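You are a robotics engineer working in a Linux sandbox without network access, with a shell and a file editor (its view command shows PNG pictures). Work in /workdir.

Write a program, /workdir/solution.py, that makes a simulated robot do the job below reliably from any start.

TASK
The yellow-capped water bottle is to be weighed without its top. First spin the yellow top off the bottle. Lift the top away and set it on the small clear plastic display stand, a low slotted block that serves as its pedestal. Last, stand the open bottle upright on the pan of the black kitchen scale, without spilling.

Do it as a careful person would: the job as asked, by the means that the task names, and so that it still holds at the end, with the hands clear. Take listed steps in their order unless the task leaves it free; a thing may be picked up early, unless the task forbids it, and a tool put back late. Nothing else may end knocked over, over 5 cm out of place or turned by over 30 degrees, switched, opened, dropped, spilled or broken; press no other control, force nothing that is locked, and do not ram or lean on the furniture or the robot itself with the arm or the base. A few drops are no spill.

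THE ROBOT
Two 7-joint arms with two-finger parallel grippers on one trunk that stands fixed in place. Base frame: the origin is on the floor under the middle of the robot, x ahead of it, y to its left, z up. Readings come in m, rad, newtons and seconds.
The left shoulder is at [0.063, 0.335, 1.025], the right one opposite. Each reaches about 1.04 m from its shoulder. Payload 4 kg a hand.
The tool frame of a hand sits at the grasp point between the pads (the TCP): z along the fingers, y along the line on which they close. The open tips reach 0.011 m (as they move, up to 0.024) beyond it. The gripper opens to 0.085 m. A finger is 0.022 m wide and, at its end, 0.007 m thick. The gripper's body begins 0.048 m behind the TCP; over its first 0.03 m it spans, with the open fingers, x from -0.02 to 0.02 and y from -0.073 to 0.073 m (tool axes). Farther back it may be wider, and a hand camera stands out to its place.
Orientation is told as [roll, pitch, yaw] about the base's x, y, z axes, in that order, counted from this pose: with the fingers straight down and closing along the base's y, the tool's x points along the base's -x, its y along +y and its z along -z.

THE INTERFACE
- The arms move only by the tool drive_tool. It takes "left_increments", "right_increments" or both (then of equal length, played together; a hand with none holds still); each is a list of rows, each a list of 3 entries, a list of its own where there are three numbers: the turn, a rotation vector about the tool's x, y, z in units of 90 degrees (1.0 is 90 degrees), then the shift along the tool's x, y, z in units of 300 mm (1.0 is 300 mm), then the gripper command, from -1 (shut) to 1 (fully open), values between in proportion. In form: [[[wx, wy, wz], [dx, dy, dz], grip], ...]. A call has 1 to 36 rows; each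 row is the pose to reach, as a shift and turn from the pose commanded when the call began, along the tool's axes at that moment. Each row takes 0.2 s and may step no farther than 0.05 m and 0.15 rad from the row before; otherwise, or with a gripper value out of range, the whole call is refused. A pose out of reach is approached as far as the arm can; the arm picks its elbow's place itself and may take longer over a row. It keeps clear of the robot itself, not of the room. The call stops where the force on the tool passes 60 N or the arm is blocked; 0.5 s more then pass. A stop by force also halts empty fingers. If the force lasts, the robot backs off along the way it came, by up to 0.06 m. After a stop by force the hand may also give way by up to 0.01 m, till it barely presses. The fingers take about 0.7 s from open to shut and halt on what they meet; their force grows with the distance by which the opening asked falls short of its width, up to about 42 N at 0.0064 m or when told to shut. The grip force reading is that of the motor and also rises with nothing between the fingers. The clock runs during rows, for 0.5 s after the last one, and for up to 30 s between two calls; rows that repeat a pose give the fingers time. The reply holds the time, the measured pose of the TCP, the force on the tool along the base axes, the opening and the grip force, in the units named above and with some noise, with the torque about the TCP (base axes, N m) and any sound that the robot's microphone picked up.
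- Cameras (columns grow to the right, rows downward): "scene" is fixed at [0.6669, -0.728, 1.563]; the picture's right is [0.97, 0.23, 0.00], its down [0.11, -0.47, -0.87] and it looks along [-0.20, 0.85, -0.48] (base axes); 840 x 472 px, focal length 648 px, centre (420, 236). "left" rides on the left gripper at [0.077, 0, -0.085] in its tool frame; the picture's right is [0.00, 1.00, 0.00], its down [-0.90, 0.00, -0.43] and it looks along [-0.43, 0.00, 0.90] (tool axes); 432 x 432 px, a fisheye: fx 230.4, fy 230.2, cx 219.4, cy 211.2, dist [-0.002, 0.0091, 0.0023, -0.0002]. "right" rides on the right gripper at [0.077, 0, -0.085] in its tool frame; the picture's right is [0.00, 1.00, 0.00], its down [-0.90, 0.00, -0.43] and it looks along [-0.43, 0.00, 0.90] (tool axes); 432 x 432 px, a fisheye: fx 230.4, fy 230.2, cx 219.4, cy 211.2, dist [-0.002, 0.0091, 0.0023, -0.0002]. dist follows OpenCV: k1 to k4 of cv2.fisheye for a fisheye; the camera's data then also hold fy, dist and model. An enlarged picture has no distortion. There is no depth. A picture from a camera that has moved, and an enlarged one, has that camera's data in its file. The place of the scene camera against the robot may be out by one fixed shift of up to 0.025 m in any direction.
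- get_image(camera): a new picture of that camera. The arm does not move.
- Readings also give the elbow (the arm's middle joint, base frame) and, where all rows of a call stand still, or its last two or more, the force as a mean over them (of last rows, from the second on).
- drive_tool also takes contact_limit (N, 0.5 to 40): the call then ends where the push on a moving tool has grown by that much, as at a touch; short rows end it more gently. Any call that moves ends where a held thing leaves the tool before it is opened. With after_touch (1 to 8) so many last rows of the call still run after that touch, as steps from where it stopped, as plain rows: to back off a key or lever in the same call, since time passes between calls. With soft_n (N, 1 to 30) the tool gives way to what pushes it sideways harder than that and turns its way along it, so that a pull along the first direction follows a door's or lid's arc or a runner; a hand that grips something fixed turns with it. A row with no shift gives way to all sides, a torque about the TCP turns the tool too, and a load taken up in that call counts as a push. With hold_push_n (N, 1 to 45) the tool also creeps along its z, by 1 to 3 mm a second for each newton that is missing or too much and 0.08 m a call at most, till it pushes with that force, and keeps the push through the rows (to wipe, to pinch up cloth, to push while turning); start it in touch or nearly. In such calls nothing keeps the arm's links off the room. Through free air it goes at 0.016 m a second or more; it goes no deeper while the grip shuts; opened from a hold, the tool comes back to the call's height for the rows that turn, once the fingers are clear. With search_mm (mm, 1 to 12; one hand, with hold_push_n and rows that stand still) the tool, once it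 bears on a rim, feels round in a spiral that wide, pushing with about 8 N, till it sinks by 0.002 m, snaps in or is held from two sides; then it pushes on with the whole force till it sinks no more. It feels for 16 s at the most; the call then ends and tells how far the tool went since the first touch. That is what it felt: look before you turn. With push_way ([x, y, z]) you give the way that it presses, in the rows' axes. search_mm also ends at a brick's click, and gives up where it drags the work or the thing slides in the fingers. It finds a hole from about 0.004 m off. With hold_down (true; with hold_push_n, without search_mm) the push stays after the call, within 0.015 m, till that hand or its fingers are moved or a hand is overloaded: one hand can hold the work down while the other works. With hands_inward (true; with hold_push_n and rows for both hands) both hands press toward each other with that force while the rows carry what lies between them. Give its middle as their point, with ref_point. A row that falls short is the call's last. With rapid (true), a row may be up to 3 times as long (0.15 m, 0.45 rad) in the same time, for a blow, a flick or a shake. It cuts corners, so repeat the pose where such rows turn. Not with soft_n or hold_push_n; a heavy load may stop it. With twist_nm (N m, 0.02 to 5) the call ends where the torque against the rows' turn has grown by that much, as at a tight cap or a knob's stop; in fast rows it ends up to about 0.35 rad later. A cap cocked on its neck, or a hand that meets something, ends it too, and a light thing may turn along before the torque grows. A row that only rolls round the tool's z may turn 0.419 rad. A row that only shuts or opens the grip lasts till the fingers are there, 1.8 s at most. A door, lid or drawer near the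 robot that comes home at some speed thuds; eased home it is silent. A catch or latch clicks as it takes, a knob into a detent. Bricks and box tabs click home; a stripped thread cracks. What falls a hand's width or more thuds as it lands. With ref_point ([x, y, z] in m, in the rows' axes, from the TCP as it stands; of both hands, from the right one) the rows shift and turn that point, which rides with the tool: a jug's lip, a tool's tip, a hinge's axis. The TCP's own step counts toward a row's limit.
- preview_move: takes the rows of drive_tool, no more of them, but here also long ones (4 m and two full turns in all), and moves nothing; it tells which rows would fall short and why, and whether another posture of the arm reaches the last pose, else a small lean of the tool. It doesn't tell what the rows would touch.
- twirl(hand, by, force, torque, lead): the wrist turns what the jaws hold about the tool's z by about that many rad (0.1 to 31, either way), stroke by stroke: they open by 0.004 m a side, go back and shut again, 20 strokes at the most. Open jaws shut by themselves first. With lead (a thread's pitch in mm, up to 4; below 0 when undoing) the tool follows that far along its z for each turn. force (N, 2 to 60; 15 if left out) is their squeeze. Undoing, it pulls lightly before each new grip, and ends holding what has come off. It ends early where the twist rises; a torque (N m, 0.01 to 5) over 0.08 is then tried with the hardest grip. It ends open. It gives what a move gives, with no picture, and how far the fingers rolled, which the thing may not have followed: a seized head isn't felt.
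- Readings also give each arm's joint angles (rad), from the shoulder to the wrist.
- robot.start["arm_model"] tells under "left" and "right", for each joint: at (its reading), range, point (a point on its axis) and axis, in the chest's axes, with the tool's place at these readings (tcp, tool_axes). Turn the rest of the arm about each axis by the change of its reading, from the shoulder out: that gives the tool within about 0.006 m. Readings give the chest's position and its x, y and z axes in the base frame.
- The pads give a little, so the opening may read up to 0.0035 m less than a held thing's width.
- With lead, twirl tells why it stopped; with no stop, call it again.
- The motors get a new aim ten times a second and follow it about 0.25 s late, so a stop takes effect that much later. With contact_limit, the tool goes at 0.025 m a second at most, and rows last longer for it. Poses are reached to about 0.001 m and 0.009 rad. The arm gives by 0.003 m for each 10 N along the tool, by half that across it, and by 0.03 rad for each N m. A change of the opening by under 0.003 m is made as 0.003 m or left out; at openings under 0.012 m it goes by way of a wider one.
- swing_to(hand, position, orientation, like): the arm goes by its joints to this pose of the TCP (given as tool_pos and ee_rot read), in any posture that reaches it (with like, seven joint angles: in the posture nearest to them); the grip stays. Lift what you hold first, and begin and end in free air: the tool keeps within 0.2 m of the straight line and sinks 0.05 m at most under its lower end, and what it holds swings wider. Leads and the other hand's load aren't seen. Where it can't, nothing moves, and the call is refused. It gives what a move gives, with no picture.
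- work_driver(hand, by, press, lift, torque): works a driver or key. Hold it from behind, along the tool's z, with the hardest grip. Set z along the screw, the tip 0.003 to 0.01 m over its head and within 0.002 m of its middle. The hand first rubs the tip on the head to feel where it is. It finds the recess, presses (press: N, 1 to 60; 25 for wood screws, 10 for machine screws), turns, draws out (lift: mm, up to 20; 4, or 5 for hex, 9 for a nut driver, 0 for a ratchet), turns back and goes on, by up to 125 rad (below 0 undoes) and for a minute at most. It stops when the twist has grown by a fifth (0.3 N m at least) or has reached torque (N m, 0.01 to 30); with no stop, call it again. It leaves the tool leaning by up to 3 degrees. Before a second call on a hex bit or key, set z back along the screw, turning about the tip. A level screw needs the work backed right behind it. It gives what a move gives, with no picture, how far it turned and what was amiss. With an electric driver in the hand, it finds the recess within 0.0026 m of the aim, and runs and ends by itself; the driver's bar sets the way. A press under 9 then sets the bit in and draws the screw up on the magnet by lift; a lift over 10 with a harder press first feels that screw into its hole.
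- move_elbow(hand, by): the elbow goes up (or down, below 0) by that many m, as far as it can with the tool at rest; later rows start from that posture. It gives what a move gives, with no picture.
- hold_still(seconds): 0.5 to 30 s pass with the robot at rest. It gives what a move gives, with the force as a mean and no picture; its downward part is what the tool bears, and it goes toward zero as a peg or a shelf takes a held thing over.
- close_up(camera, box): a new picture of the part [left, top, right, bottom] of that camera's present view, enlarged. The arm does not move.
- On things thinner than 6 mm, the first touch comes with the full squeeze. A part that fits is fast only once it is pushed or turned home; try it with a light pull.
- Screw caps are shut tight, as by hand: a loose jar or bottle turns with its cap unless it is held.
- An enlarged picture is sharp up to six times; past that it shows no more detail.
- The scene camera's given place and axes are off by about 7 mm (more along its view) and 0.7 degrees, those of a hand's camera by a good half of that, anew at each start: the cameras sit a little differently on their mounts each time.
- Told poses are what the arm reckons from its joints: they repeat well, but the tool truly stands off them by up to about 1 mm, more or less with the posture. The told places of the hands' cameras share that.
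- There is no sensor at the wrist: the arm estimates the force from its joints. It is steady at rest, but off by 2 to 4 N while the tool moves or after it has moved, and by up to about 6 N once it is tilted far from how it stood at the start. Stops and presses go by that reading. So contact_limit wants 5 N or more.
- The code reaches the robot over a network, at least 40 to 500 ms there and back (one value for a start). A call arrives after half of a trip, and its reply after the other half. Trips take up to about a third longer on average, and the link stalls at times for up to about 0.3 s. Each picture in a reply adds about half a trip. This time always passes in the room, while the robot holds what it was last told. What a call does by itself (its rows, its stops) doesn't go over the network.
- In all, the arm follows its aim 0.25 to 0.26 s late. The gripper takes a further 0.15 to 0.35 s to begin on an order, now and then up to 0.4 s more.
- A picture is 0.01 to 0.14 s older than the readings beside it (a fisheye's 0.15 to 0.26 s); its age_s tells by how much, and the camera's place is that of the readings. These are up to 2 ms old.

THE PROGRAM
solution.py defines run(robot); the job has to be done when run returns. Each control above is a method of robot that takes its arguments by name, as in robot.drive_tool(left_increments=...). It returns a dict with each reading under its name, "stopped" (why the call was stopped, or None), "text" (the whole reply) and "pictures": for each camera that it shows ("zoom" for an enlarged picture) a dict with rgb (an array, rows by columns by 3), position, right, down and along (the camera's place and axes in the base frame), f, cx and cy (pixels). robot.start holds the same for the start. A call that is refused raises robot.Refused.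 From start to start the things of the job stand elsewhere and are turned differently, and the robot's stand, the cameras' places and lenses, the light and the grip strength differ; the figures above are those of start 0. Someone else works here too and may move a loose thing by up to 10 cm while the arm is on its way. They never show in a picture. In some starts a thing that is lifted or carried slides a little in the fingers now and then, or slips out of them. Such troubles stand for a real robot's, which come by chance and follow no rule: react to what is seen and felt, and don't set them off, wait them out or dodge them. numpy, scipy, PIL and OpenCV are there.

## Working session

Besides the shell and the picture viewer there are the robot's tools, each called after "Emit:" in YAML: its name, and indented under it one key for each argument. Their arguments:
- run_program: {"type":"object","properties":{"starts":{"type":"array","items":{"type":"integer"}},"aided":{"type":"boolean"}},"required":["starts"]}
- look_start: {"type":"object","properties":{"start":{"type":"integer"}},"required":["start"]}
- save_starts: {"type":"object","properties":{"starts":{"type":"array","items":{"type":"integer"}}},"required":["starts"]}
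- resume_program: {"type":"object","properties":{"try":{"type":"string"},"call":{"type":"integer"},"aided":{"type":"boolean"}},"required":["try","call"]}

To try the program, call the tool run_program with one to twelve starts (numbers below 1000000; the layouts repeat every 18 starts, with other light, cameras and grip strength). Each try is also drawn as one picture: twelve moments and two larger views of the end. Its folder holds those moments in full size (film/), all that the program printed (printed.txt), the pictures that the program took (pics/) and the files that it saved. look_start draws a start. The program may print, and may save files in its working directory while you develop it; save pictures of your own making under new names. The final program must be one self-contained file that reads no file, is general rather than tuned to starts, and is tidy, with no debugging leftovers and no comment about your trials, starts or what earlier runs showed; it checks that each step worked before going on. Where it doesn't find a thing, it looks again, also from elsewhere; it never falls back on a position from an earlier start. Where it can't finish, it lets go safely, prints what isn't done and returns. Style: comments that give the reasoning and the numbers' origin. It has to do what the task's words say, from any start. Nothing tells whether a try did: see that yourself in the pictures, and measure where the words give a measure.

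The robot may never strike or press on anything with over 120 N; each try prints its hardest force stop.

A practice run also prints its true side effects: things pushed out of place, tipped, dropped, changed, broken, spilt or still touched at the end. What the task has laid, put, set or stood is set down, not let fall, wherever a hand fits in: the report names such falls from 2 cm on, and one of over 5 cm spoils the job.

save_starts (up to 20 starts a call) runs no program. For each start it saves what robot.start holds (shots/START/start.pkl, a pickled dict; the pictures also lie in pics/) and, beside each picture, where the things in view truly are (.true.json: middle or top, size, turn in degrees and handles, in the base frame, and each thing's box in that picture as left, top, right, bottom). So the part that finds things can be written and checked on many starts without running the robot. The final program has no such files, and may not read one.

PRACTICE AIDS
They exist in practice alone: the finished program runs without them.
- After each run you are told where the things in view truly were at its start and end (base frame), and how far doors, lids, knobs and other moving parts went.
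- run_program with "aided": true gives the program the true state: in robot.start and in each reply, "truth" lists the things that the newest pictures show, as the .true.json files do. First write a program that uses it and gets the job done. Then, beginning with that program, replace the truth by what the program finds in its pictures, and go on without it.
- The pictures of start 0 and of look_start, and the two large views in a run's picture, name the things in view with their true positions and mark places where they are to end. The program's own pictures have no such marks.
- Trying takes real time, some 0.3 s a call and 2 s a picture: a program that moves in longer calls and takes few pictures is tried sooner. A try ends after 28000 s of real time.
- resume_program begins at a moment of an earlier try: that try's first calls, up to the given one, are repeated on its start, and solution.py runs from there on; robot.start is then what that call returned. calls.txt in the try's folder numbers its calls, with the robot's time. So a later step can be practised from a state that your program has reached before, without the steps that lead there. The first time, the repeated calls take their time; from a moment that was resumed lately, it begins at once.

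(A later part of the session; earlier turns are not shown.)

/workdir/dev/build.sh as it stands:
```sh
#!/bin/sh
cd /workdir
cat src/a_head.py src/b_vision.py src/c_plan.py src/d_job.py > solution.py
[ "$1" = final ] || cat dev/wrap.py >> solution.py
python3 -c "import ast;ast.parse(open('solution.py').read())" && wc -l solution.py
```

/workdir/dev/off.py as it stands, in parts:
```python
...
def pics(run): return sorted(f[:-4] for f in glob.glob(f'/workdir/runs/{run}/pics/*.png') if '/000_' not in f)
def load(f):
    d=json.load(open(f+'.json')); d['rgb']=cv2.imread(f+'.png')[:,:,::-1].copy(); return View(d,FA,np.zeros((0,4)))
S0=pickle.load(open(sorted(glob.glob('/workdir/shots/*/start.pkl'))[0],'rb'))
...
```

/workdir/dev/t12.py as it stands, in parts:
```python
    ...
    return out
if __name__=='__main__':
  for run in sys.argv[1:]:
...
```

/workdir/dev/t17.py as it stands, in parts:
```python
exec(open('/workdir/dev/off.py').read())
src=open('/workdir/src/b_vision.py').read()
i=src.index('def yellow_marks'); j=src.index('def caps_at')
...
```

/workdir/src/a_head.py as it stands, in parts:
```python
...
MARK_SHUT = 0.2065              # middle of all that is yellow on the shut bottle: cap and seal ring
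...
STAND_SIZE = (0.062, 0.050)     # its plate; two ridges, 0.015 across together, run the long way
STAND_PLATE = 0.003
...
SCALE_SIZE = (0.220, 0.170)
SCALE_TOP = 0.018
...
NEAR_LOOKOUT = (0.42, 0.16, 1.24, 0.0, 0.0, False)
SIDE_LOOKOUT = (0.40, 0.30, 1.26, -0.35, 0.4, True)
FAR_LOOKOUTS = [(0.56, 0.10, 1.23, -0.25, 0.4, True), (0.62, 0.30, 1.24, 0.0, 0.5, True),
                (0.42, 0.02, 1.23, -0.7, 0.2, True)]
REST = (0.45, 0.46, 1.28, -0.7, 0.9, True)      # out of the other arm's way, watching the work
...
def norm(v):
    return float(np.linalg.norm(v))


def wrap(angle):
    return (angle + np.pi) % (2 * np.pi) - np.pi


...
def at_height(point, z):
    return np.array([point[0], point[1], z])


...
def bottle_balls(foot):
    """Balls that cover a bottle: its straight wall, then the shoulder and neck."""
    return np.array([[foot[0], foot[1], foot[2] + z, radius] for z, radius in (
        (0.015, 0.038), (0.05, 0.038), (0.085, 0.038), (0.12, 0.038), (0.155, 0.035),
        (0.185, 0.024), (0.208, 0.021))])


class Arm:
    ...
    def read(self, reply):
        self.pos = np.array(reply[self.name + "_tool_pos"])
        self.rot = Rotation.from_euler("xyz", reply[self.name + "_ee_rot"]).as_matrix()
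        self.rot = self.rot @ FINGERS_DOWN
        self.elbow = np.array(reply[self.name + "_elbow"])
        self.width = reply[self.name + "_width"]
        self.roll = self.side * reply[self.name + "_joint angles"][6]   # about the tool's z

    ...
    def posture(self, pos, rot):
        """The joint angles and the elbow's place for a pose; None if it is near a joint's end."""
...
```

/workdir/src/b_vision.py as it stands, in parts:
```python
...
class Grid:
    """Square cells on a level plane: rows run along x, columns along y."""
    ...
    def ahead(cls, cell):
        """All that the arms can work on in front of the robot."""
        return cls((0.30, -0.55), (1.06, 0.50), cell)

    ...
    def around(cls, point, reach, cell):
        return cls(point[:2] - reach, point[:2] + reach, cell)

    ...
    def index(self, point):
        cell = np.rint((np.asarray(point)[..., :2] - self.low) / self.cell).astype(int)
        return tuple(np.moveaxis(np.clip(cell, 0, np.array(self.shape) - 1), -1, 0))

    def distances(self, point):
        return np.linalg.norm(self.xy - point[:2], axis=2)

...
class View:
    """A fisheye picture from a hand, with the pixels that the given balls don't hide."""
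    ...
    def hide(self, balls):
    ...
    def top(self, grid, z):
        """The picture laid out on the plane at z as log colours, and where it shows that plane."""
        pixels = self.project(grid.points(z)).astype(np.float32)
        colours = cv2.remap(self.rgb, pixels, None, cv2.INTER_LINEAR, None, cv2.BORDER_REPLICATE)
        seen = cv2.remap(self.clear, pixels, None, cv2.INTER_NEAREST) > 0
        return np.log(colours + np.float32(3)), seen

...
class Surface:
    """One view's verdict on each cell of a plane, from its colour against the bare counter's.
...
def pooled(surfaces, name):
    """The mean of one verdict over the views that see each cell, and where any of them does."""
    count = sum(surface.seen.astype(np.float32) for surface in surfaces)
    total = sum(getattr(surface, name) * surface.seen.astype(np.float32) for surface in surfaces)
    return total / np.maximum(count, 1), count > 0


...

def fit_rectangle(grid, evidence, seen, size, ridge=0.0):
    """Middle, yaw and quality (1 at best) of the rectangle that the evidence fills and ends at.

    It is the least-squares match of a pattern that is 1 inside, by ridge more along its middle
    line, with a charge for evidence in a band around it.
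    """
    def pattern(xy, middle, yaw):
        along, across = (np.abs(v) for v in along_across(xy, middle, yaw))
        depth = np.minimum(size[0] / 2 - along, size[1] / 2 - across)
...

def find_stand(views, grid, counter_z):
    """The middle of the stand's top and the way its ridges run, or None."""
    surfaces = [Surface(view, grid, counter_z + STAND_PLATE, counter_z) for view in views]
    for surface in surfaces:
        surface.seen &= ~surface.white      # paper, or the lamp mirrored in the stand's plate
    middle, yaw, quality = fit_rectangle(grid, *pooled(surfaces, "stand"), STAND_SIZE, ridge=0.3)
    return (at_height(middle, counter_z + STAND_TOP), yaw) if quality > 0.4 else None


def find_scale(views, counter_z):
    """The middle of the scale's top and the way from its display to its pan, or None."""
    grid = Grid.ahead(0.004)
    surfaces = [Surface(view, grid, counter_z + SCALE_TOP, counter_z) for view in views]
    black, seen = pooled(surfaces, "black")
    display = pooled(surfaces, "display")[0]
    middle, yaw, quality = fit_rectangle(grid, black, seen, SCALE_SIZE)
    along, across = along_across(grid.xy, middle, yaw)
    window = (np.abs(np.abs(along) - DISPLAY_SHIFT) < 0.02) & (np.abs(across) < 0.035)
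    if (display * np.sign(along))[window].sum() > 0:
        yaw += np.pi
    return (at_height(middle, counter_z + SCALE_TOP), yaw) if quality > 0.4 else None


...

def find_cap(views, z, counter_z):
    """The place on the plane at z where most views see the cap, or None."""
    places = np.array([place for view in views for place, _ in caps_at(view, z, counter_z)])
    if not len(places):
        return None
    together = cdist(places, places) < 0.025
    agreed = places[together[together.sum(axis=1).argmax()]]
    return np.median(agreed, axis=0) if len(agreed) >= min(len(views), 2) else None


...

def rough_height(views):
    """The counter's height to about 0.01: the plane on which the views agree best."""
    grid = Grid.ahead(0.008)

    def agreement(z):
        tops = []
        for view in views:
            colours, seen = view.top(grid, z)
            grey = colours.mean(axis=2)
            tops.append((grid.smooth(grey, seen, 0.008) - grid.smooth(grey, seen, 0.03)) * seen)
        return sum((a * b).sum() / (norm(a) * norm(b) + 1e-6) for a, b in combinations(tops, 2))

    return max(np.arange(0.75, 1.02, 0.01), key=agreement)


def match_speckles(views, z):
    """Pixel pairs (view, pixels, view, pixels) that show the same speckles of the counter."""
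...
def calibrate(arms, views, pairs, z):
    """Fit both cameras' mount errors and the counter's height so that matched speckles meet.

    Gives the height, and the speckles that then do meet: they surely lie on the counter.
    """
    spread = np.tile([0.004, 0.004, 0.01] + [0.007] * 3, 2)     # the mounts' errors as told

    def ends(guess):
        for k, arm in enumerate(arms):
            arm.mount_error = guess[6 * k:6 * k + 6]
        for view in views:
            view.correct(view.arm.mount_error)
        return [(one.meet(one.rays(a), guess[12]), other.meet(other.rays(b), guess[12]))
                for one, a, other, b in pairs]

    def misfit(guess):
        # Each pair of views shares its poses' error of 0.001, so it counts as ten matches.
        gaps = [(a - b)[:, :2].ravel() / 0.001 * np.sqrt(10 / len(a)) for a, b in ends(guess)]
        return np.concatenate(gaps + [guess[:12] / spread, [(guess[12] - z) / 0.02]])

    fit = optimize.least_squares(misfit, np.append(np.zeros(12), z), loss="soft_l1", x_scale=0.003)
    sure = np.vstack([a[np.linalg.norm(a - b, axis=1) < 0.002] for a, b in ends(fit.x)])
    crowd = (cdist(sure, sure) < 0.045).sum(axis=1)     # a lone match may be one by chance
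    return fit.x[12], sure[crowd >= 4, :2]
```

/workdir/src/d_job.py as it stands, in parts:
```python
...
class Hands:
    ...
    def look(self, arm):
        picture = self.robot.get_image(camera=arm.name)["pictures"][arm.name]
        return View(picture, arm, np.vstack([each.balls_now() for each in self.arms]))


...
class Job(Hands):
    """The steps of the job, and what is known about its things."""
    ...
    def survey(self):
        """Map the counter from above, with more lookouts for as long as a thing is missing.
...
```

Emit:
run_program:
  starts: [209,210,211,212,213,214,215,216,217]

```text
start 209: the program crashed; ended at 126 s after 32 calls; force stops 0; side effects: none; picture: runs/022_start209/film.png
truly, at the start (base frame, m): water bottle middle [0.456, -0.096, 1.016], turned 120.0 degrees; lid middle [0.456, -0.096, 1.12], turned 120.0 degrees; slotted display stand middle [0.453, 0.064, 0.917], turned -69.0 degrees; kitchen scale pan top [0.846, -0.024, 0.928], turned -90.0 degrees; index card middle [0.52, 0.22, 0.911], turned 180.0 degrees; ink pad middle [0.558, -0.38, 0.918], turned -90.0 degrees
truly, at the end (base frame, m): water bottle middle [0.456, -0.096, 1.016], turned 120.0 degrees; lid middle [0.456, -0.096, 1.12], turned 120.0 degrees; slotted display stand middle [0.453, 0.064, 0.917], turned -69.0 degrees; kitchen scale pan top [0.846, -0.024, 0.928], turned -90.0 degrees; ink pad middle [0.558, -0.38, 0.918], turned -90.0 degrees; index card middle [0.52, 0.22, 0.911], turned 180.0 degrees; microfibre cloth middle [0.529, -0.702, 0.913], its own corners [[0.4, -0.561, 0.913], [0.387, -0.821, 0.913], [0.65, -0.837, 0.913], [0.663, -0.577, 0.913]], 100% lying open
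truly, parts that move: kitchen scale tare button slides from 0 (shut) to 2 (open) mm: -0 at the start, -0 to -0 on the way, -0 at the end; socket switch turns from -7 (shut) to 7 (open) degrees: -7 at the start, -7 to -7 on the way, -7 at the end; second socket switch turns from -7 (shut) to 7 (open) degrees: 7 at the start, 7 to 7 on the way, 7 at the end
Traceback (most recent call last):
  File "solution.py", line 1472, in run
    job.work()
    ~~~~~~~~^^
  File "solution.py", line 914, in work
    self.survey()
    ~~~~~~~~~~~^^
  File "solution.py", line 946, in survey
    z, sure = calibrate(self.arms, views, pairs, z)
              ~~~~~~~~~^^^^^^^^^^^^^^^^^^^^^^^^^^^^
  File "solution.py", line 633, in calibrate
    crowd = (cdist(sure, sure) < 0.045).sum(axis=1)     # a lone match may be one by chance
             ~~~~~^^^^^^^^^^^^
numpy._core._exceptions._ArrayMemoryError: Unable to allocate 6.95 GiB for an array with shape (30542, 30542) and data type float64

start 210: the program ran to its end; ended at 221 s after 102 calls; force stops 0; side effects: none; picture: runs/022_start210/film.png
truly, at the start (base frame, m): water bottle middle [0.503, -0.131, 1.016], turned 126.0 degrees; lid middle [0.503, -0.131, 1.12], turned 126.0 degrees; slotted display stand middle [0.656, -0.053, 0.917], turned -2.0 degrees; kitchen scale pan top [0.735, 0.13, 0.928], turned -90.0 degrees; ink pad middle [0.558, -0.28, 0.918], turned -90.0 degrees; kitchen scale tare button middle [0.631, 0.075, 0.929], slid to -0.0 (shut 0.0, open 0.002); index card middle [0.52, 0.32, 0.911], turned -180.0 degrees
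truly, at the end (base frame, m): water bottle middle [0.733, 0.117, 1.034], turned 168.0 degrees; lid middle [0.657, -0.055, 0.93], turned -2.0 degrees; slotted display stand middle [0.656, -0.053, 0.917], turned -2.0 degrees; kitchen scale pan top [0.735, 0.13, 0.928], turned -90.0 degrees; kitchen scale tare button middle [0.631, 0.075, 0.929], slid to -0.0 (shut 0.0, open 0.002); kitchen scale middle [0.717, 0.13, 0.919], turned -90.0 degrees; index card middle [0.52, 0.32, 0.911], turned -180.0 degrees; microfibre cloth middle [0.529, -0.602, 0.913], its own corners [[0.401, -0.461, 0.913], [0.388, -0.72, 0.913], [0.65, -0.737, 0.913], [0.663, -0.477, 0.913]], 100% lying open; pen pot middle [0.878, -0.09, 0.959], turned -90.0 degrees; ink pad middle [0.558, -0.28, 0.918], turned -90.0 degrees
truly, parts that move: kitchen scale tare button slides from 0 (shut) to 2 (open) mm: -0 at the start, -0 to -0 on the way, -0 at the end; socket switch turns from -7 (shut) to 7 (open) degrees: -7 at the start, -7 to -7 on the way, -7 at the end; second socket switch turns from -7 (shut) to 7 (open) degrees: 7 at the start, 7 to 7 on the way, 7 at the end

start 211: the program ran to its end; ended at 202 s after 103 calls; force stops 0; side effects: none; picture: runs/022_start211/film.png
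truly, at the start (base frame, m): water bottle middle [0.575, -0.103, 1.016], turned 124.0 degrees; lid middle [0.575, -0.103, 1.12], turned 124.0 degrees; slotted display stand middle [0.594, -0.016, 0.917], turned 174.0 degrees; kitchen scale pan top [0.896, 0.139, 0.928], turned -90.0 degrees; index card middle [0.57, 0.27, 0.911], turned 180.0 degrees
truly, at the end (base frame, m): water bottle middle [0.892, 0.138, 1.034], turned 171.0 degrees; lid middle [0.593, -0.016, 0.93], turned -7.0 degrees; slotted display stand middle [0.594, -0.016, 0.917], turned 174.0 degrees; kitchen scale pan top [0.896, 0.139, 0.928], turned -90.0 degrees; kitchen scale middle [0.878, 0.139, 0.919], turned -90.0 degrees; index card middle [0.57, 0.27, 0.911], turned 180.0 degrees; pen pot middle [0.928, -0.14, 0.959], turned -90.0 degrees; ink pad middle [0.608, -0.33, 0.918], turned -90.0 degrees; microfibre cloth middle [0.579, -0.652, 0.913], its own corners [[0.45, -0.511, 0.913], [0.437, -0.771, 0.913], [0.7, -0.787, 0.913], [0.713, -0.527, 0.913]], 100% lying open
truly, parts that move: kitchen scale tare button slides from 0 (shut) to 2 (open) mm: -0 at the start, -0 to -0 on the way, -0 at the end; socket switch turns from -7 (shut) to 7 (open) degrees: -7 at the start, -7 to -7 on the way, -7 at the end; second socket switch turns from -7 (shut) to 7 (open) degrees: 7 at the start, 7 to 7 on the way, 7 at the end

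start 212: the program ran to its end; ended at 77 s after 20 calls; force stops 0; side effects: none; picture: runs/022_start212/film.png
truly, at the start (base frame, m): water bottle middle [0.68, -0.089, 1.016], turned -154.0 degrees; lid middle [0.68, -0.089, 1.12], turned -154.0 degrees; slotted display stand middle [0.519, 0.12, 0.917], turned -138.0 degrees; kitchen scale pan top [0.846, 0.14, 0.928], turned -90.0 degrees; microfibre cloth middle [0.529, -0.552, 0.913], its own corners [[0.4, -0.411, 0.913], [0.387, -0.671, 0.913], [0.65, -0.687, 0.913], [0.663, -0.427, 0.913]], 100% lying open; index card middle [0.52, 0.37, 0.911], turned 180.0 degrees
truly, at the end (base frame, m): water bottle middle [0.68, -0.089, 1.016], turned -154.0 degrees; lid middle [0.68, -0.089, 1.12], turned -154.0 degrees; slotted display stand middle [0.519, 0.12, 0.917], turned -138.0 degrees; kitchen scale pan top [0.846, 0.14, 0.928], turned -90.0 degrees; kitchen scale tare button middle [0.742, 0.085, 0.929], slid to -0.0 (shut 0.0, open 0.002); ink pad middle [0.558, -0.23, 0.918], turned -90.0 degrees; microfibre cloth middle [0.529, -0.552, 0.913], its own corners [[0.4, -0.411, 0.913], [0.387, -0.671, 0.913], [0.65, -0.687, 0.913], [0.663, -0.427, 0.913]], 100% lying open; pen pot middle [0.878, -0.04, 0.959], turned -90.0 degrees; kitchen scale middle [0.828, 0.14, 0.919], turned -90.0 degrees; socket switch middle [0.983, -0.166, 1.147], turned to -7.0 degrees (shut -7.0, open 7.0)
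truly, parts that move: kitchen scale tare button slides from 0 (shut) to 2 (open) mm: -0 at the start, -0 to -0 on the way, -0 at the end; socket switch turns from -7 (shut) to 7 (open) degrees: -7 at the start, -7 to -7 on the way, -7 at the end; second socket switch turns from -7 (shut) to 7 (open) degrees: 7 at the start, 7 to 7 on the way, 7 at the end
Stopped because the left hand did not get to [ 0.57 -0.02  1.22]: None. Not done: unscrew the cap; set the cap on the stand; stand the bottle on the scale.

start 213: the program ran to its end; ended at 246 s after 130 calls; force stops 0; side effects: none; picture: runs/022_start213/film.png
truly, at the start (base frame, m): water bottle middle [0.825, -0.119, 1.016], turned 33.0 degrees; lid middle [0.825, -0.119, 1.12], turned 33.0 degrees; slotted display stand middle [0.68, -0.082, 0.917], turned -85.0 degrees; kitchen scale pan top [0.822, 0.08, 0.928], turned -90.0 degrees; index card middle [0.57, 0.27, 0.911], turned 180.0 degrees; ink pad middle [0.608, -0.33, 0.918], turned -90.0 degrees
truly, at the end (base frame, m): water bottle middle [0.815, 0.081, 1.034], turned 47.0 degrees; lid middle [0.68, -0.084, 0.93], turned -6.0 degrees; slotted display stand middle [0.68, -0.082, 0.917], turned -85.0 degrees; kitchen scale pan top [0.822, 0.08, 0.928], turned -90.0 degrees; kitchen scale tare button middle [0.718, 0.025, 0.929], slid to -0.0 (shut 0.0, open 0.002); kitchen scale middle [0.804, 0.08, 0.919], turned -90.0 degrees; index card middle [0.57, 0.27, 0.911], turned 180.0 degrees; pen pot middle [0.928, -0.14, 0.959], turned -90.0 degrees; ink pad middle [0.611, -0.352, 0.918], turned -79.0 degrees; microfibre cloth middle [0.579, -0.652, 0.913], its own corners [[0.45, -0.511, 0.913], [0.437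, -0.771, 0.913], [0.7, -0.787, 0.913], [0.713, -0.527, 0.913]], 100% lying open
truly, parts that move: kitchen scale tare button slides from 0 (shut) to 2 (open) mm: -0 at the start, -0 to -0 on the way, -0 at the end; socket switch turns from -7 (shut) to 7 (open) degrees: -7 at the start, -7 to -7 on the way, -7 at the end; second socket switch turns from -7 (shut) to 7 (open) degrees: 7 at the start, 7 to 7 on the way, 7 at the end

start 214: the program ran to its end; ended at 203 s after 87 calls; force stops 0; side effects: none; picture: runs/022_start214/film.png
truly, at the start (base frame, m): water bottle middle [0.499, -0.144, 1.016], turned 47.0 degrees; lid middle [0.499, -0.144, 1.12], turned 47.0 degrees; slotted display stand middle [0.656, -0.053, 0.917], turned 124.0 degrees; kitchen scale pan top [0.709, 0.13, 0.928], turned -90.0 degrees; kitchen scale tare button middle [0.605, 0.075, 0.929], slid to -0.0 (shut 0.0, open 0.002); ink pad middle [0.558, -0.28, 0.918], turned -90.0 degrees; index card middle [0.52, 0.32, 0.911], turned 180.0 degrees
truly, at the end (base frame, m): water bottle middle [0.705, 0.129, 1.034], turned 78.0 degrees; lid middle [0.655, -0.053, 0.93], turned -120.0 degrees; slotted display stand middle [0.656, -0.053, 0.917], turned 124.0 degrees; kitchen scale pan top [0.709, 0.13, 0.928], turned -90.0 degrees; kitchen scale tare button middle [0.605, 0.075, 0.929], slid to -0.0 (shut 0.0, open 0.002); kitchen scale middle [0.691, 0.13, 0.919], turned -90.0 degrees; index card middle [0.52, 0.32, 0.911], turned 180.0 degrees; microfibre cloth middle [0.529, -0.602, 0.913], its own corners [[0.4, -0.461, 0.913], [0.387, -0.721, 0.913], [0.65, -0.737, 0.913], [0.663, -0.477, 0.913]], 100% lying open; ink pad middle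 [0.558, -0.28, 0.918], turned -90.0 degrees; pen pot middle [0.878, -0.09, 0.959], turned -90.0 degrees
truly, parts that move: kitchen scale tare button slides from 0 (shut) to 2 (open) mm: -0 at the start, -0 to -0 on the way, -0 at the end; socket switch turns from -7 (shut) to 7 (open) degrees: -7 at the start, -7 to -7 on the way, -7 at the end; second socket switch turns from -7 (shut) to 7 (open) degrees: 7 at the start, 7 to 7 on the way, 7 at the end

start 215: the program ran to its end; ended at 187 s after 92 calls; force stops 0; side effects: none; picture: runs/022_start215/film.png
truly, at the start (base frame, m): water bottle middle [0.478, -0.089, 1.016], turned -91.0 degrees; lid middle [0.478, -0.089, 1.12], turned -91.0 degrees; slotted display stand middle [0.562, 0.244, 0.917], turned -81.0 degrees; kitchen scale pan top [0.747, 0.13, 0.928], turned -90.0 degrees; index card middle [0.57, 0.32, 0.911], turned 180.0 degrees; ink pad middle [0.608, -0.28, 0.918], turned -90.0 degrees
truly, at the end (base frame, m): water bottle middle [0.742, 0.127, 1.034], turned -122.0 degrees; lid middle [0.562, 0.242, 0.93], turned 123.0 degrees; slotted display stand middle [0.563, 0.244, 0.917], turned -81.0 degrees; kitchen scale pan top [0.747, 0.13, 0.928], turned -90.0 degrees; kitchen scale middle [0.729, 0.13, 0.919], turned -90.0 degrees; pen pot middle [0.928, -0.09, 0.959], turned -90.0 degrees; index card middle [0.57, 0.32, 0.911], turned 180.0 degrees; top left service counter drawer middle [0.675, 0.121, 0.778], slid to 0.0 (shut 0.0, open 0.475); rubber stamp middle [0.751, -0.26, 0.949], turned 180.0 degrees; ink pad middle [0.608, -0.28, 0.918], turned -90.0 degrees
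truly, parts that move: kitchen scale tare button slides from 0 (shut) to 2 (open) mm: -0 at the start, -0 to -0 on the way, -0 at the end; top left service counter drawer slides from 0 (shut) to 475 (open) mm: 0 at the start, 0 to 0 on the way, 0 at the end; second left service counter drawer slides from 0 (shut) to 475 (open) mm: 0 at the start, 0 to 0 on the way, 0 at the end; socket switch turns from -7 (shut) to 7 (open) degrees: -7 at the start, -7 to -7 on the way, -7 at the end; second socket switch turns from -7 (shut) to 7 (open) degrees: 7 at the start, 7 to 7 on the way, 7 at the end

start 216: the program ran to its end; ended at 199 s after 91 calls; force stops 0; side effects: none; picture: runs/022_start216/film.png
truly, at the start (base frame, m): water bottle middle [0.423, -0.115, 1.016], turned 149.0 degrees; lid middle [0.423, -0.115, 1.12], turned 149.0 degrees; slotted display stand middle [0.525, 0.177, 0.917], turned 140.0 degrees; kitchen scale pan top [0.846, 0.105, 0.928], turned -90.0 degrees; ink pad middle [0.558, -0.23, 0.918], turned -90.0 degrees; index card middle [0.52, 0.37, 0.911], turned 180.0 degrees
truly, at the end (base frame, m): water bottle middle [0.838, 0.107, 1.034], turned -157.0 degrees; lid middle [0.525, 0.175, 0.93], turned 152.0 degrees; slotted display stand middle [0.525, 0.177, 0.917], turned 140.0 degrees; kitchen scale pan top [0.846, 0.105, 0.928], turned -90.0 degrees; kitchen scale tare button middle [0.742, 0.05, 0.929], slid to -0.0 (shut 0.0, open 0.002); kitchen scale middle [0.828, 0.105, 0.919], turned -90.0 degrees; pen pot middle [0.878, -0.04, 0.959], turned -90.0 degrees; microfibre cloth middle [0.529, -0.552, 0.913], its own corners [[0.4, -0.411, 0.913], [0.387, -0.671, 0.913], [0.65, -0.687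, 0.913], [0.663, -0.427, 0.913]], 100% lying open; socket switch middle [0.983, -0.166, 1.147], turned to -7.0 degrees (shut -7.0, open 7.0); index card middle [0.52, 0.37, 0.911], turned 180.0 degrees; second socket switch middle [0.983, -0.195, 1.147], turned to 7.0 degrees (shut -7.0, open 7.0); ink pad middle [0.558, -0.23, 0.918], turned -90.0 degrees
truly, parts that move: kitchen scale tare button slides from 0 (shut) to 2 (open) mm: -0 at the start, -0 to -0 on the way, -0 at the end; socket switch turns from -7 (shut) to 7 (open) degrees: -7 at the start, -7 to -7 on the way, -7 at the end; second socket switch turns from -7 (shut) to 7 (open) degrees: 7 at the start, 7 to 7 on the way, 7 at the end

start 217: the program ran to its end; ended at 213 s after 103 calls; force stops 0; side effects: none; picture: runs/022_start217/film.png
truly, at the start (base frame, m): water bottle middle [0.711, -0.136, 1.016], turned 6.0 degrees; lid middle [0.711, -0.136, 1.12], turned 6.0 degrees; slotted display stand middle [0.441, 0.057, 0.917], turned 178.0 degrees; kitchen scale pan top [0.759, 0.13, 0.928], turned -90.0 degrees; ink pad middle [0.558, -0.28, 0.918], turned -90.0 degrees; index card middle [0.52, 0.32, 0.911], turned 180.0 degrees; kitchen scale tare button middle [0.655, 0.075, 0.929], slid to -0.0 (shut 0.0, open 0.002)
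truly, at the end (base frame, m): water bottle middle [0.754, 0.132, 1.034], turned 24.0 degrees; lid middle [0.444, 0.055, 0.93], turned -125.0 degrees; slotted display stand middle [0.441, 0.057, 0.917], turned 178.0 degrees; kitchen scale pan top [0.759, 0.13, 0.928], turned -90.0 degrees; kitchen scale tare button middle [0.655, 0.075, 0.929], slid to -0.0 (shut 0.0, open 0.002); kitchen scale middle [0.741, 0.13, 0.919], turned -90.0 degrees; index card middle [0.52, 0.32, 0.911], turned 180.0 degrees; microfibre cloth middle [0.529, -0.602, 0.913], its own corners [[0.4, -0.461, 0.913], [0.387, -0.721, 0.913], [0.65, -0.737, 0.913], [0.663, -0.477, 0.913]], 100% lying open; pen pot middle [0.878, -0.09, 0.959], turned -90.0 degrees; ink pad middle [0.558, -0.28, 0.918], turned -90.0 degrees
truly, parts that move: kitchen scale tare button slides from 0 (shut) to 2 (open) mm: -0 at the start, -0 to -0 on the way, -0 at the end; socket switch turns from -7 (shut) to 7 (open) degrees: -7 at the start, -7 to -7 on the way, -7 at the end; second socket switch turns from -7 (shut) to 7 (open) degrees: 7 at the start, 7 to 7 on the way, 7 at the end
```

View /workdir/runs/021_start204/film.png

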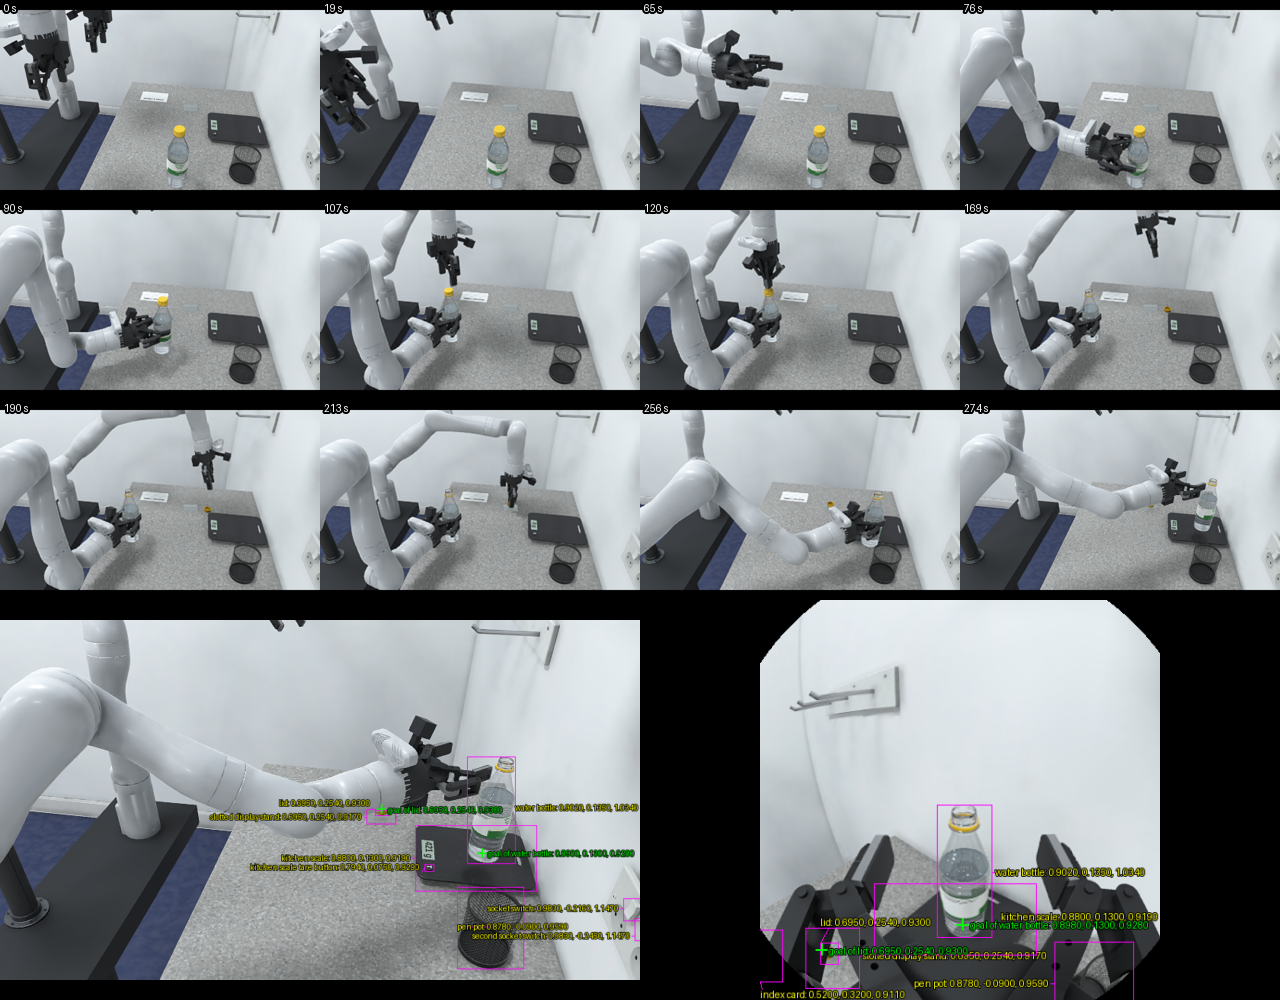

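```bash
cd /workdir; ls runs/021_start204; sed -n '40,130p' runs/021_start204/calls.txt | cut -c1-110
```

```text
calls.txt
film
film.png
pics
printed.txt
solution.py
40 93.2 s get_image
41 96.0 s drive_tool
42 96.3 s get_image
43 99.0 s drive_tool
44 99.3 s get_image
45 101.3 s drive_tool
46 102.2 s drive_tool
47 106.9 s drive_tool
48 107.1 s get_image
49 112.7 s drive_tool
50 112.9 s get_image
51 114.9 s drive_tool
52 116.0 s drive_tool
53 118.6 s drive_tool
54 119.7 s drive_tool
55 121.7 s drive_tool
56 123.2 s drive_tool
57 151.6 s twirl
58 154.2 s drive_tool
59 157.5 s drive_tool
60 160.7 s drive_tool
61 160.9 s get_image
62 164.3 s drive_tool
63 165.6 s drive_tool
64 166.7 s drive_tool
65 169.3 s drive_tool
66 169.6 s get_image
67 171.6 s drive_tool
68 174.8 s drive_tool
69 180.2 s swing_to
70 180.5 s get_image
71 183.3 s swing_to
72 183.6 s get_image
73 186.2 s drive_tool
74 186.5 s get_image
75 188.1 s drive_tool
76 190.1 s drive_tool
77 194.9 s drive_tool
78 197.8 s drive_tool
79 198.9 s drive_tool
80 200.5 s drive_tool
81 203.3 s drive_tool
82 205.2 s drive_tool
83 206.8 s drive_tool
84 207.1 s get_image
85 210.5 s drive_tool
86 212.9 s drive_tool
87 214.6 s drive_tool
88 216.3 s drive_tool
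89 218.8 s drive_tool
90 219.1 s get_image
91 222.8 s drive_tool
92 223.0 s get_image
93 223.4 s get_image
94 228.5 s swing_to
95 228.7 s get_image
96 231.7 s swing_to
97 232.0 s get_image
98 238.8 s swing_to
99 239.1 s get_image
100 240.6 s drive_tool
101 240.9 s get_image
102 243.6 s drive_tool
103 243.9 s get_image
104 246.7 s drive_tool
105 246.9 s get_image
106 249.7 s drive_tool
107 249.9 s get_image
108 252.7 s drive_tool
109 253.0 s get_image
110 255.8 s drive_tool
111 256.1 s get_image
112 259.5 s drive_tool
113 259.8 s get_image
114 261.5 s drive_tool
115 261.8 s get_image
116 262.2 s get_image
117 262.6 s get_image
118 265.6 s drive_tool
119 267.9 s drive_tool
120 269.9 s drive_tool
121 270.2 s get_image
122 270.6 s get_image
123 271.6 s get_image
124 273.7 s drive_tool
125 274.0 s get_image
```

```bash
cd /workdir; cat > dev/replay.py <<'E'
"""Replay a survey offline from a try's pictures."""
import sys; sys.path.insert(0,'dev')
from off import *
def replay(run):
    F=iter(pics(run))
    class R:
        start=S0
        def get_image(self,camera):
            f=next(F); assert f.endswith(camera),f
            d=json.load(open(f+'.json')); d['rgb']=cv2.imread(f+'.png')[:,:,::-1].copy()
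            return {'pictures':{camera:d}}
    J=Job(R())
    def swing(a,pos,rot): a.pos,a.rot=pos,rot; a.elbow=a.posture(pos,rot)[1]
    J.swing=swing
    return J
if __name__=='__main__':
    G=globals()
    for n in ('rough_height','calibrate','find_cap','find_stand','find_scale','fit_rectangle'):
        def w(n=n,f=G[n]):
            def g(*a,**k):
                t=time.time(); r=f(*a,**k)
                print(n, (r[0],len(r[1])) if n=='calibrate' else r, '%.1fs'%(time.time()-t)); G['last_'+n]=a; return r
            return g
        G[n]=w()
        import off; setattr(off,n,G[n])
    J=replay(sys.argv[1])
    try: J.survey()
    except (StopIteration,MemoryError,Trouble) as e: print(repr(e)[:80])
E
ulimit -v 6000000; python3 dev/replay.py 022_start209; python3 - <<'E'
from PIL import Image
import glob
F=sorted(f for f in glob.glob('/workdir/runs/022_start209/pics/*.png') if '/000_' not in f)[:8]
W=Image.new('RGB',(432*4,432*2))
for k,f in enumerate(F): W.paste(Image.open(f),(432*(k%4),432*(k//4)))
W.save('/workdir/dev/m.png')
E
```

```text
rough_height 0.9200000000000002 0.5s
calibrate (np.float64(0.9121744067065675), 6875) 5.0s
find_cap [ 0.455 -0.096  1.119] 0.2s
fit_rectangle (array([0.453, 0.064]), np.float64(1.9572098485196578), np.float64(0.3670385224639028)) 1.5s
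find_stand None 2.2s
fit_rectangle (array([ 0.824, -0.024]), np.float64(-0.002080141521010993), np.float64(0.7741604317420137)) 0.5s
find_scale (array([ 0.824, -0.024,  0.93 ]), np.float64(-0.002080141521010993)) 0.8s
rough_height 0.9200000000000002 0.9s
calibrate (np.float64(0.9118584658305583), 16286) 53.0s
find_cap [ 0.455 -0.096  1.118] 0.4s
fit_rectangle (array([0.453, 0.064]), np.float64(1.9558833415941148), np.float64(0.3832200411163207)) 1.8s
find_stand None 3.1s
fit_rectangle (array([ 0.824, -0.024]), np.float64(-0.0032394042696033028), np.float64(0.7705643379271135)) 0.6s
find_scale (array([ 0.824, -0.024,  0.93 ]), np.float64(-0.0032394042696033028)) 1.0s
rough_height 0.9200000000000002 1.6s
MemoryError((30544, 30544), dtype('float64'))
```

View /workdir/dev/m.png

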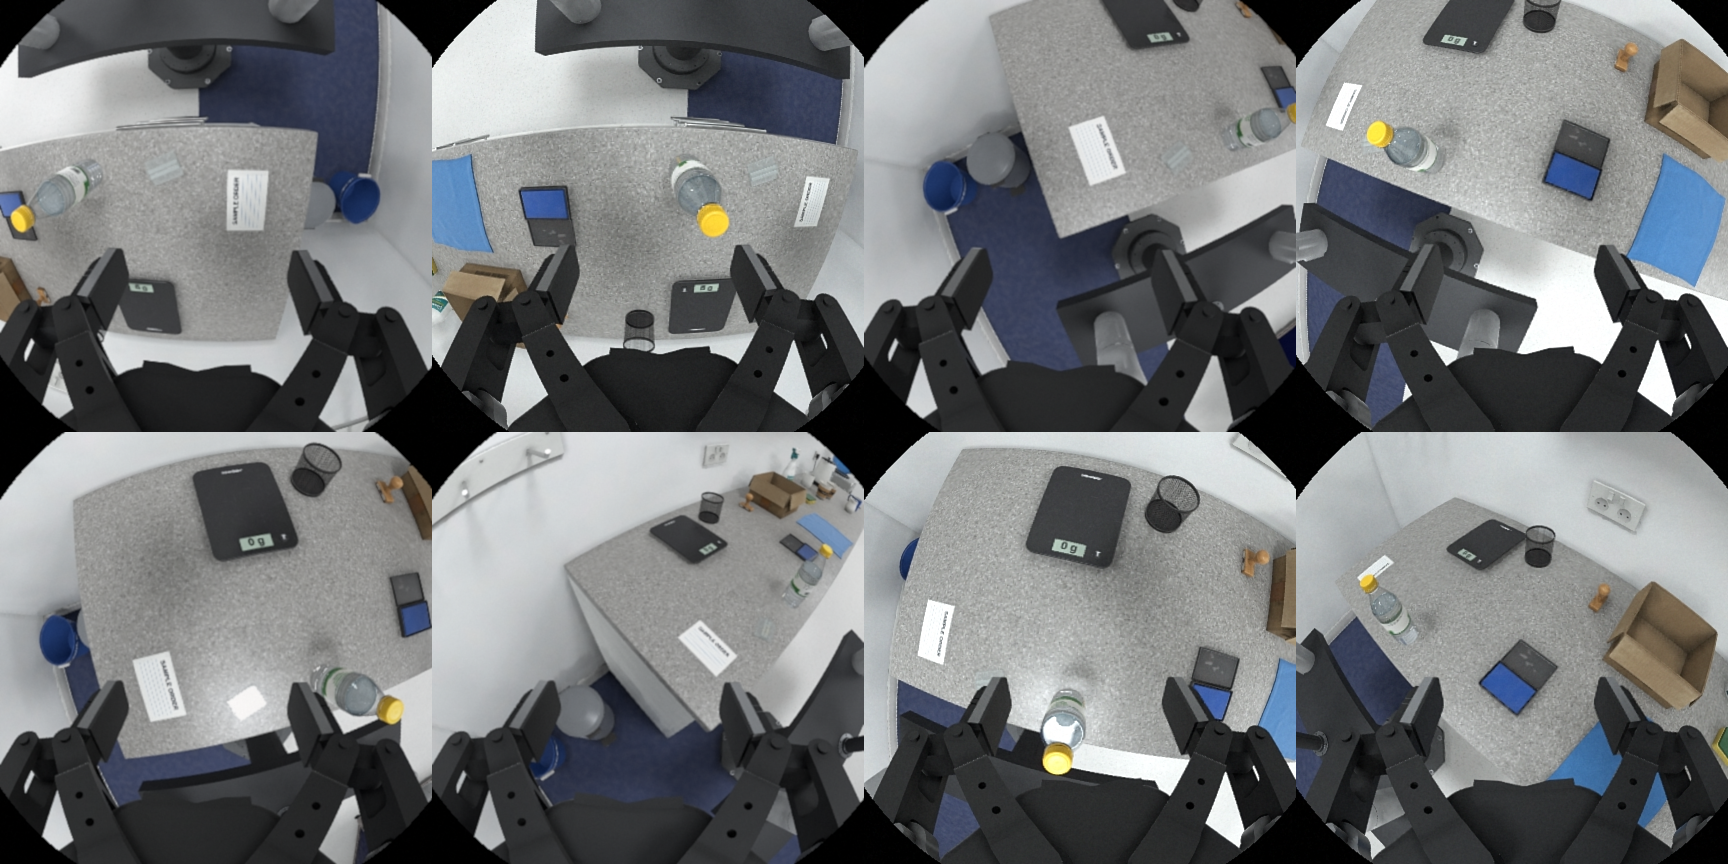

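```bash
cd /workdir; python3 - <<'E'
s=open('src/b_vision.py').read()
a=s.index("    crowd = (cdist(sure, sure)"); b=s.index("    return fit.x[12], sure[crowd")
print(s[a:])
E
cat > dev/cache.py <<'E'
import sys; sys.path.insert(0,'dev')
from replay import *
import os
from multiprocessing import Pool
def one(run):
    out='/workdir/dev/cache/%s.pkl'%run
    if os.path.exists(out): return
    J=replay(run); views=[]
    for lookout in (NEAR_LOOKOUT, SIDE_LOOKOUT):
        for arm in J.arms: J.swing(arm,*arm.lookout(*lookout))
        views+=[J.look(a) for a in J.arms]
    for arm in J.arms:
        for each in (FAR_LOOKOUTS[0],REST):
            J.swing(arm,*arm.lookout(*each)); views.append(J.look(arm))
    z=rough_height(views); z,sure=calibrate(J.arms,views,match_speckles(views,z),z)
    foot=at_height(find_cap(views,z+MARK_SHUT,z),z)
    for v in views: v.hide(bottle_balls(foot)); v.arm=None
    pickle.dump(([vars(v) for v in views],z,sure,foot),open(out,'wb'))
os.makedirs('/workdir/dev/cache',exist_ok=True)
runs=[d.split('/')[-1] for p in sys.argv[1:] for d in sorted(glob.glob('/workdir/runs/%s_*'%p))]
with Pool(4) as P: P.map(one,runs,1)
E
nproc; time OMP_NUM_THREADS=1 OPENBLAS_NUM_THREADS=1 python3 dev/cache.py 009 010 011 012 017 020 021 022; ls dev/cache | wc -l
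```

```text
    crowd = (cdist(sure, sure) < 0.045).sum(axis=1)     # a lone match may be one by chance
    return fit.x[12], sure[crowd >= 4, :2]



2
48multiprocessing.pool.RemoteTraceback: 
"""
Traceback (most recent call last):
  File "/workdir/dev/cache.py", line 11, in one
    views+=[J.look(a) for a in J.arms]
            ~~~~~~^^^
  File "<string>", line 890, in look
  File "/workdir/dev/replay.py", line 9, in get_image
    f=next(F); assert f.endswith(camera),f
                      ~~~~~~~~~~^^^^^^^^
AssertionError: /workdir/runs/010_start31/pics/075_right
"""

The above exception was the direct cause of the following exception:

Traceback (most recent call last):
  File "/workdir/dev/cache.py", line 21, in <module>
    with Pool(4) as P: P.map(one,runs,1)
                       ~~~~~^^^^^^^^^^^^
AssertionError: /workdir/runs/010_start31/pics/075_right

real	5m10.924s
user	4m48.221s
sys	4m46.546s
```

```bash
cd /workdir; ls shots | tr '\n' ' '; cat > dev/sq.py <<'E'
import sys; sys.path.insert(0,'dev')
from off import *
TR={}
for d in glob.glob('/workdir/shots/*'):
    n=int(re.findall(r'\d+',d.split('/')[-1])[0])%18
    for f in glob.glob(d+'/**/*.true.json',recursive=True):
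        j=json.load(open(f)); j=j if isinstance(j,list) else j.get('things',j)
        for t in j:
            if t['name']=='slotted display stand': TR[n]=t
def cached():
    for f in sorted(glob.glob('/workdir/dev/cache/*.pkl')):
        vs,z,sure,foot=pickle.load(open(f,'rb')); views=[]
        for d in vs: v=View.__new__(View); v.__dict__.update(d); views.append(v)
        run=f.split('/')[-1][:-4]; yield run,TR.get(int(run.split('start')[1])%18),views,z
if __name__=='__main__':
    print(len(TR),TR[0])
    rows=[]
    for run,t,views,z in cached():
        if not re.search('start(209|204|42|19|35|213)$',run): continue
        c=np.array(t['centre']); g=Grid.around(c,0.06,0.002); row=[];row2=[]
        for v in views:
            s=Surface(v,g,z+STAND_PLATE,z); col=v.top(g,z+STAND_PLATE)[0]
            row.append(np.exp(col).clip(0,255).astype(np.uint8))
            e=np.dstack([(s.stand+0.3)/1.8*255]*3); e[s.white]=(255,0,0); e[~s.seen]=(0,0,160); row2.append(e.astype(np.uint8))
        rows+=[np.hstack([x[:60,:60] for x in row]+[x[:60,:60] for x in row2])]
    cv2.imwrite('/workdir/dev/m.png',cv2.resize(np.vstack(rows)[:,:,::-1],None,fx=1.8,fy=1.8,interpolation=0))
E
python3 dev/sq.py
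```

```text
0 1 10 11 12 13 14 15 16 17 2 3 4 5 6 7 8 9 18 {'name': 'slotted display stand', 'centre': [0.525, 0.177, 0.917], 'size': [0.062, 0.05, 0.014], 'yaw': 140.0, 'tilt': 0, 'foot_top_z': [0.91, 0.924], 'box': [232, 216, 268, 248]}
```

View /workdir/dev/m.png

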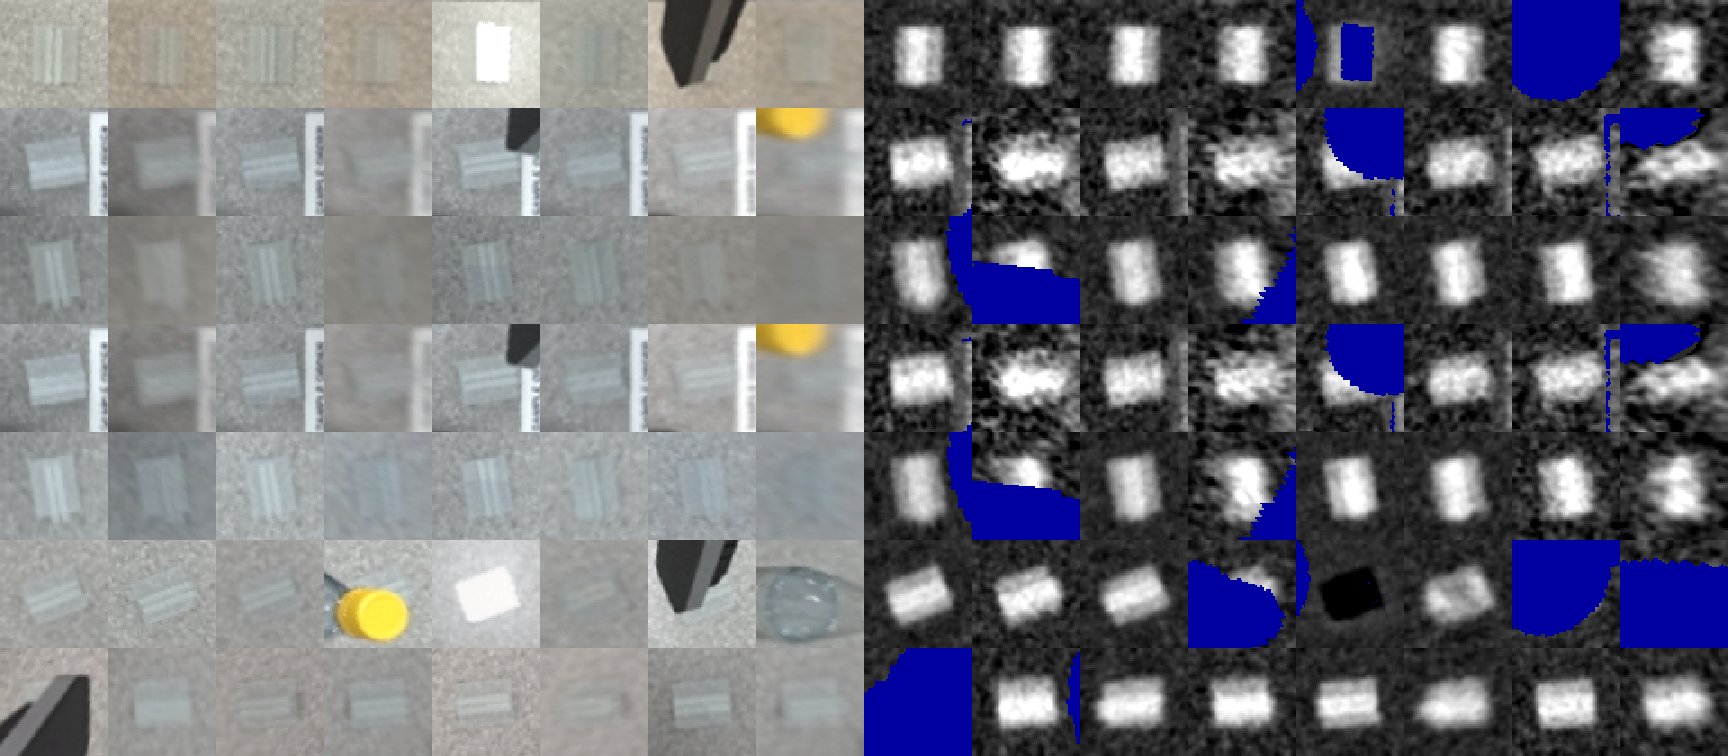

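```bash
cd /workdir; cat > dev/sq2.py <<'E'
import sys; sys.path.insert(0,'dev')
from sq import *
g=Grid.ahead(0.002); R=[]
for run,t,views,z in cached():
    c=np.array(t['centre']); S=[Surface(v,g,z+STAND_PLATE,z) for v in views]
    for s in S: s.seen&=~s.white
    mean,seen=pooled(S,'stand')
    med=np.ma.median(np.ma.array([s.stand for s in S],mask=[~s.seen for s in S]),axis=0).filled(0)
    row=[]
    for e in (mean,med):
        m,y,q=fit_rectangle(g,e,seen,STAND_SIZE,0.3)
        m2,_,q2=fit_rectangle(g,e,seen&(g.distances(c)>0.055),STAND_SIZE,0.3)
        row+=[q,norm(m-c[:2])*1000,abs(np.degrees(wrap(2*(y-np.radians(t['yaw'])))/2)),q2]
    sc=[Surface(v,Grid.ahead(0.004),z+SCALE_TOP,z) for v in views]
    row.append(fit_rectangle(Grid.ahead(0.004),*pooled(sc,'black'),SCALE_SIZE)[2])
    R.append(row)
    if min(row[0],row[4])<0.65 or max(row[3],row[7])>0.1: print(run,np.round(row,2),m2)
R=np.array(R); print('min',R.min(0)); print('med',np.median(R,0)); print('max',R.max(0))
E
OMP_NUM_THREADS=1 OPENBLAS_NUM_THREADS=1 python3 dev/sq2.py
```

```text
009_start19 [1.07 0.83 1.53 0.26 1.09 0.81 1.52 0.24 0.79] [0.55  0.332]
009_start22 [1.   0.9  0.62 0.27 1.03 0.9  0.25 0.26 0.8 ] [0.488 0.33 ]
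009_start31 [1.15 1.11 0.8  0.43 1.16 0.95 0.13 0.42 0.8 ] [0.54 0.28]
009_start39 [1.01 0.24 0.93 0.14 1.03 0.21 0.13 0.14 0.77] [0.552 0.332]
011_start37 [1.11 1.15 0.01 0.2  1.12 1.29 0.37 0.21 0.79] [0.482 0.316]
011_start44 [1.03 0.76 1.12 0.1  1.04 0.76 1.3  0.08 0.78] [0.53  0.326]
011_start47 [0.53 1.61 0.01 0.26 0.84 1.65 0.32 0.25 0.77] [0.552 0.232]
012_start37 [1.11 1.28 1.29 0.22 1.12 1.35 0.26 0.23 0.8 ] [0.484 0.322]
012_start44 [1.02 0.7  1.18 0.1  1.04 0.68 1.32 0.08 0.77] [0.532 0.314]
017_start22 [1.   0.91 0.63 0.27 1.02 0.8  0.52 0.24 0.8 ] [0.55  0.332]
017_start27 [1.15 0.95 0.68 0.28 1.16 0.84 0.31 0.28 0.8 ] [0.49 0.33]
020_start100 [1.04 1.98 0.94 0.56 1.06 2.02 0.94 0.5  0.76] [0.552 0.334]
020_start101 [0.97 1.43 0.77 0.27 1.01 1.45 0.85 0.28 0.79] [0.49  0.232]
020_start105 [1.05 0.08 0.51 0.36 1.08 0.05 0.82 0.37 0.79] [0.538 0.28 ]
021_start201 [1.12 0.86 0.07 0.19 1.11 0.9  0.02 0.18 0.81] [0.55 0.33]
021_start205 [1.09 2.21 0.07 0.21 1.09 2.27 0.3  0.21 0.76] [0.6   0.332]
021_start206 [1.13 1.98 0.54 0.68 1.12 1.88 0.14 0.64 0.79] [0.604 0.334]
022_start209 [0.37 0.32 1.14 0.02 0.88 0.62 0.34 0.01 0.77] [0.432 0.059]
022_start211 [1.16 0.6  0.9  0.6  1.2  0.73 0.87 0.72 0.78] [0.602 0.282]
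022_start215 [0.92 1.61 0.45 0.7  0.94 1.36 0.63 0.7  0.8 ] [0.601 0.331]
022_start216 [1.15 0.45 0.73 0.24 1.18 0.47 0.73 0.23 0.75] [0.552 0.38 ]
022_start217 [1.16 1.55 1.63 0.83 1.18 1.55 1.38 0.91 0.79] [0.488 0.33 ]
min [0.367 0.08  0.007 0.005 0.841 0.05  0.016 0.005 0.739]
med [1.05  0.985 0.75  0.024 1.078 0.904 0.563 0.024 0.784]
max [1.16  2.296 2.352 0.826 1.196 2.35  2.214 0.911 0.812]
```

```bash
cd /workdir; sh dev/build.sh; cat runs/022_start212/calls.txt | tail -5; ls runs/022_start212/
```

```text
1547 solution.py
16 50.5 s get_image
17 73.3 s swing_to
18 74.6 s drive_tool
19 75.6 s drive_tool
20 76.6 s drive_tool
calls.txt
film
film.png
pics
printed.txt
solution.py
```

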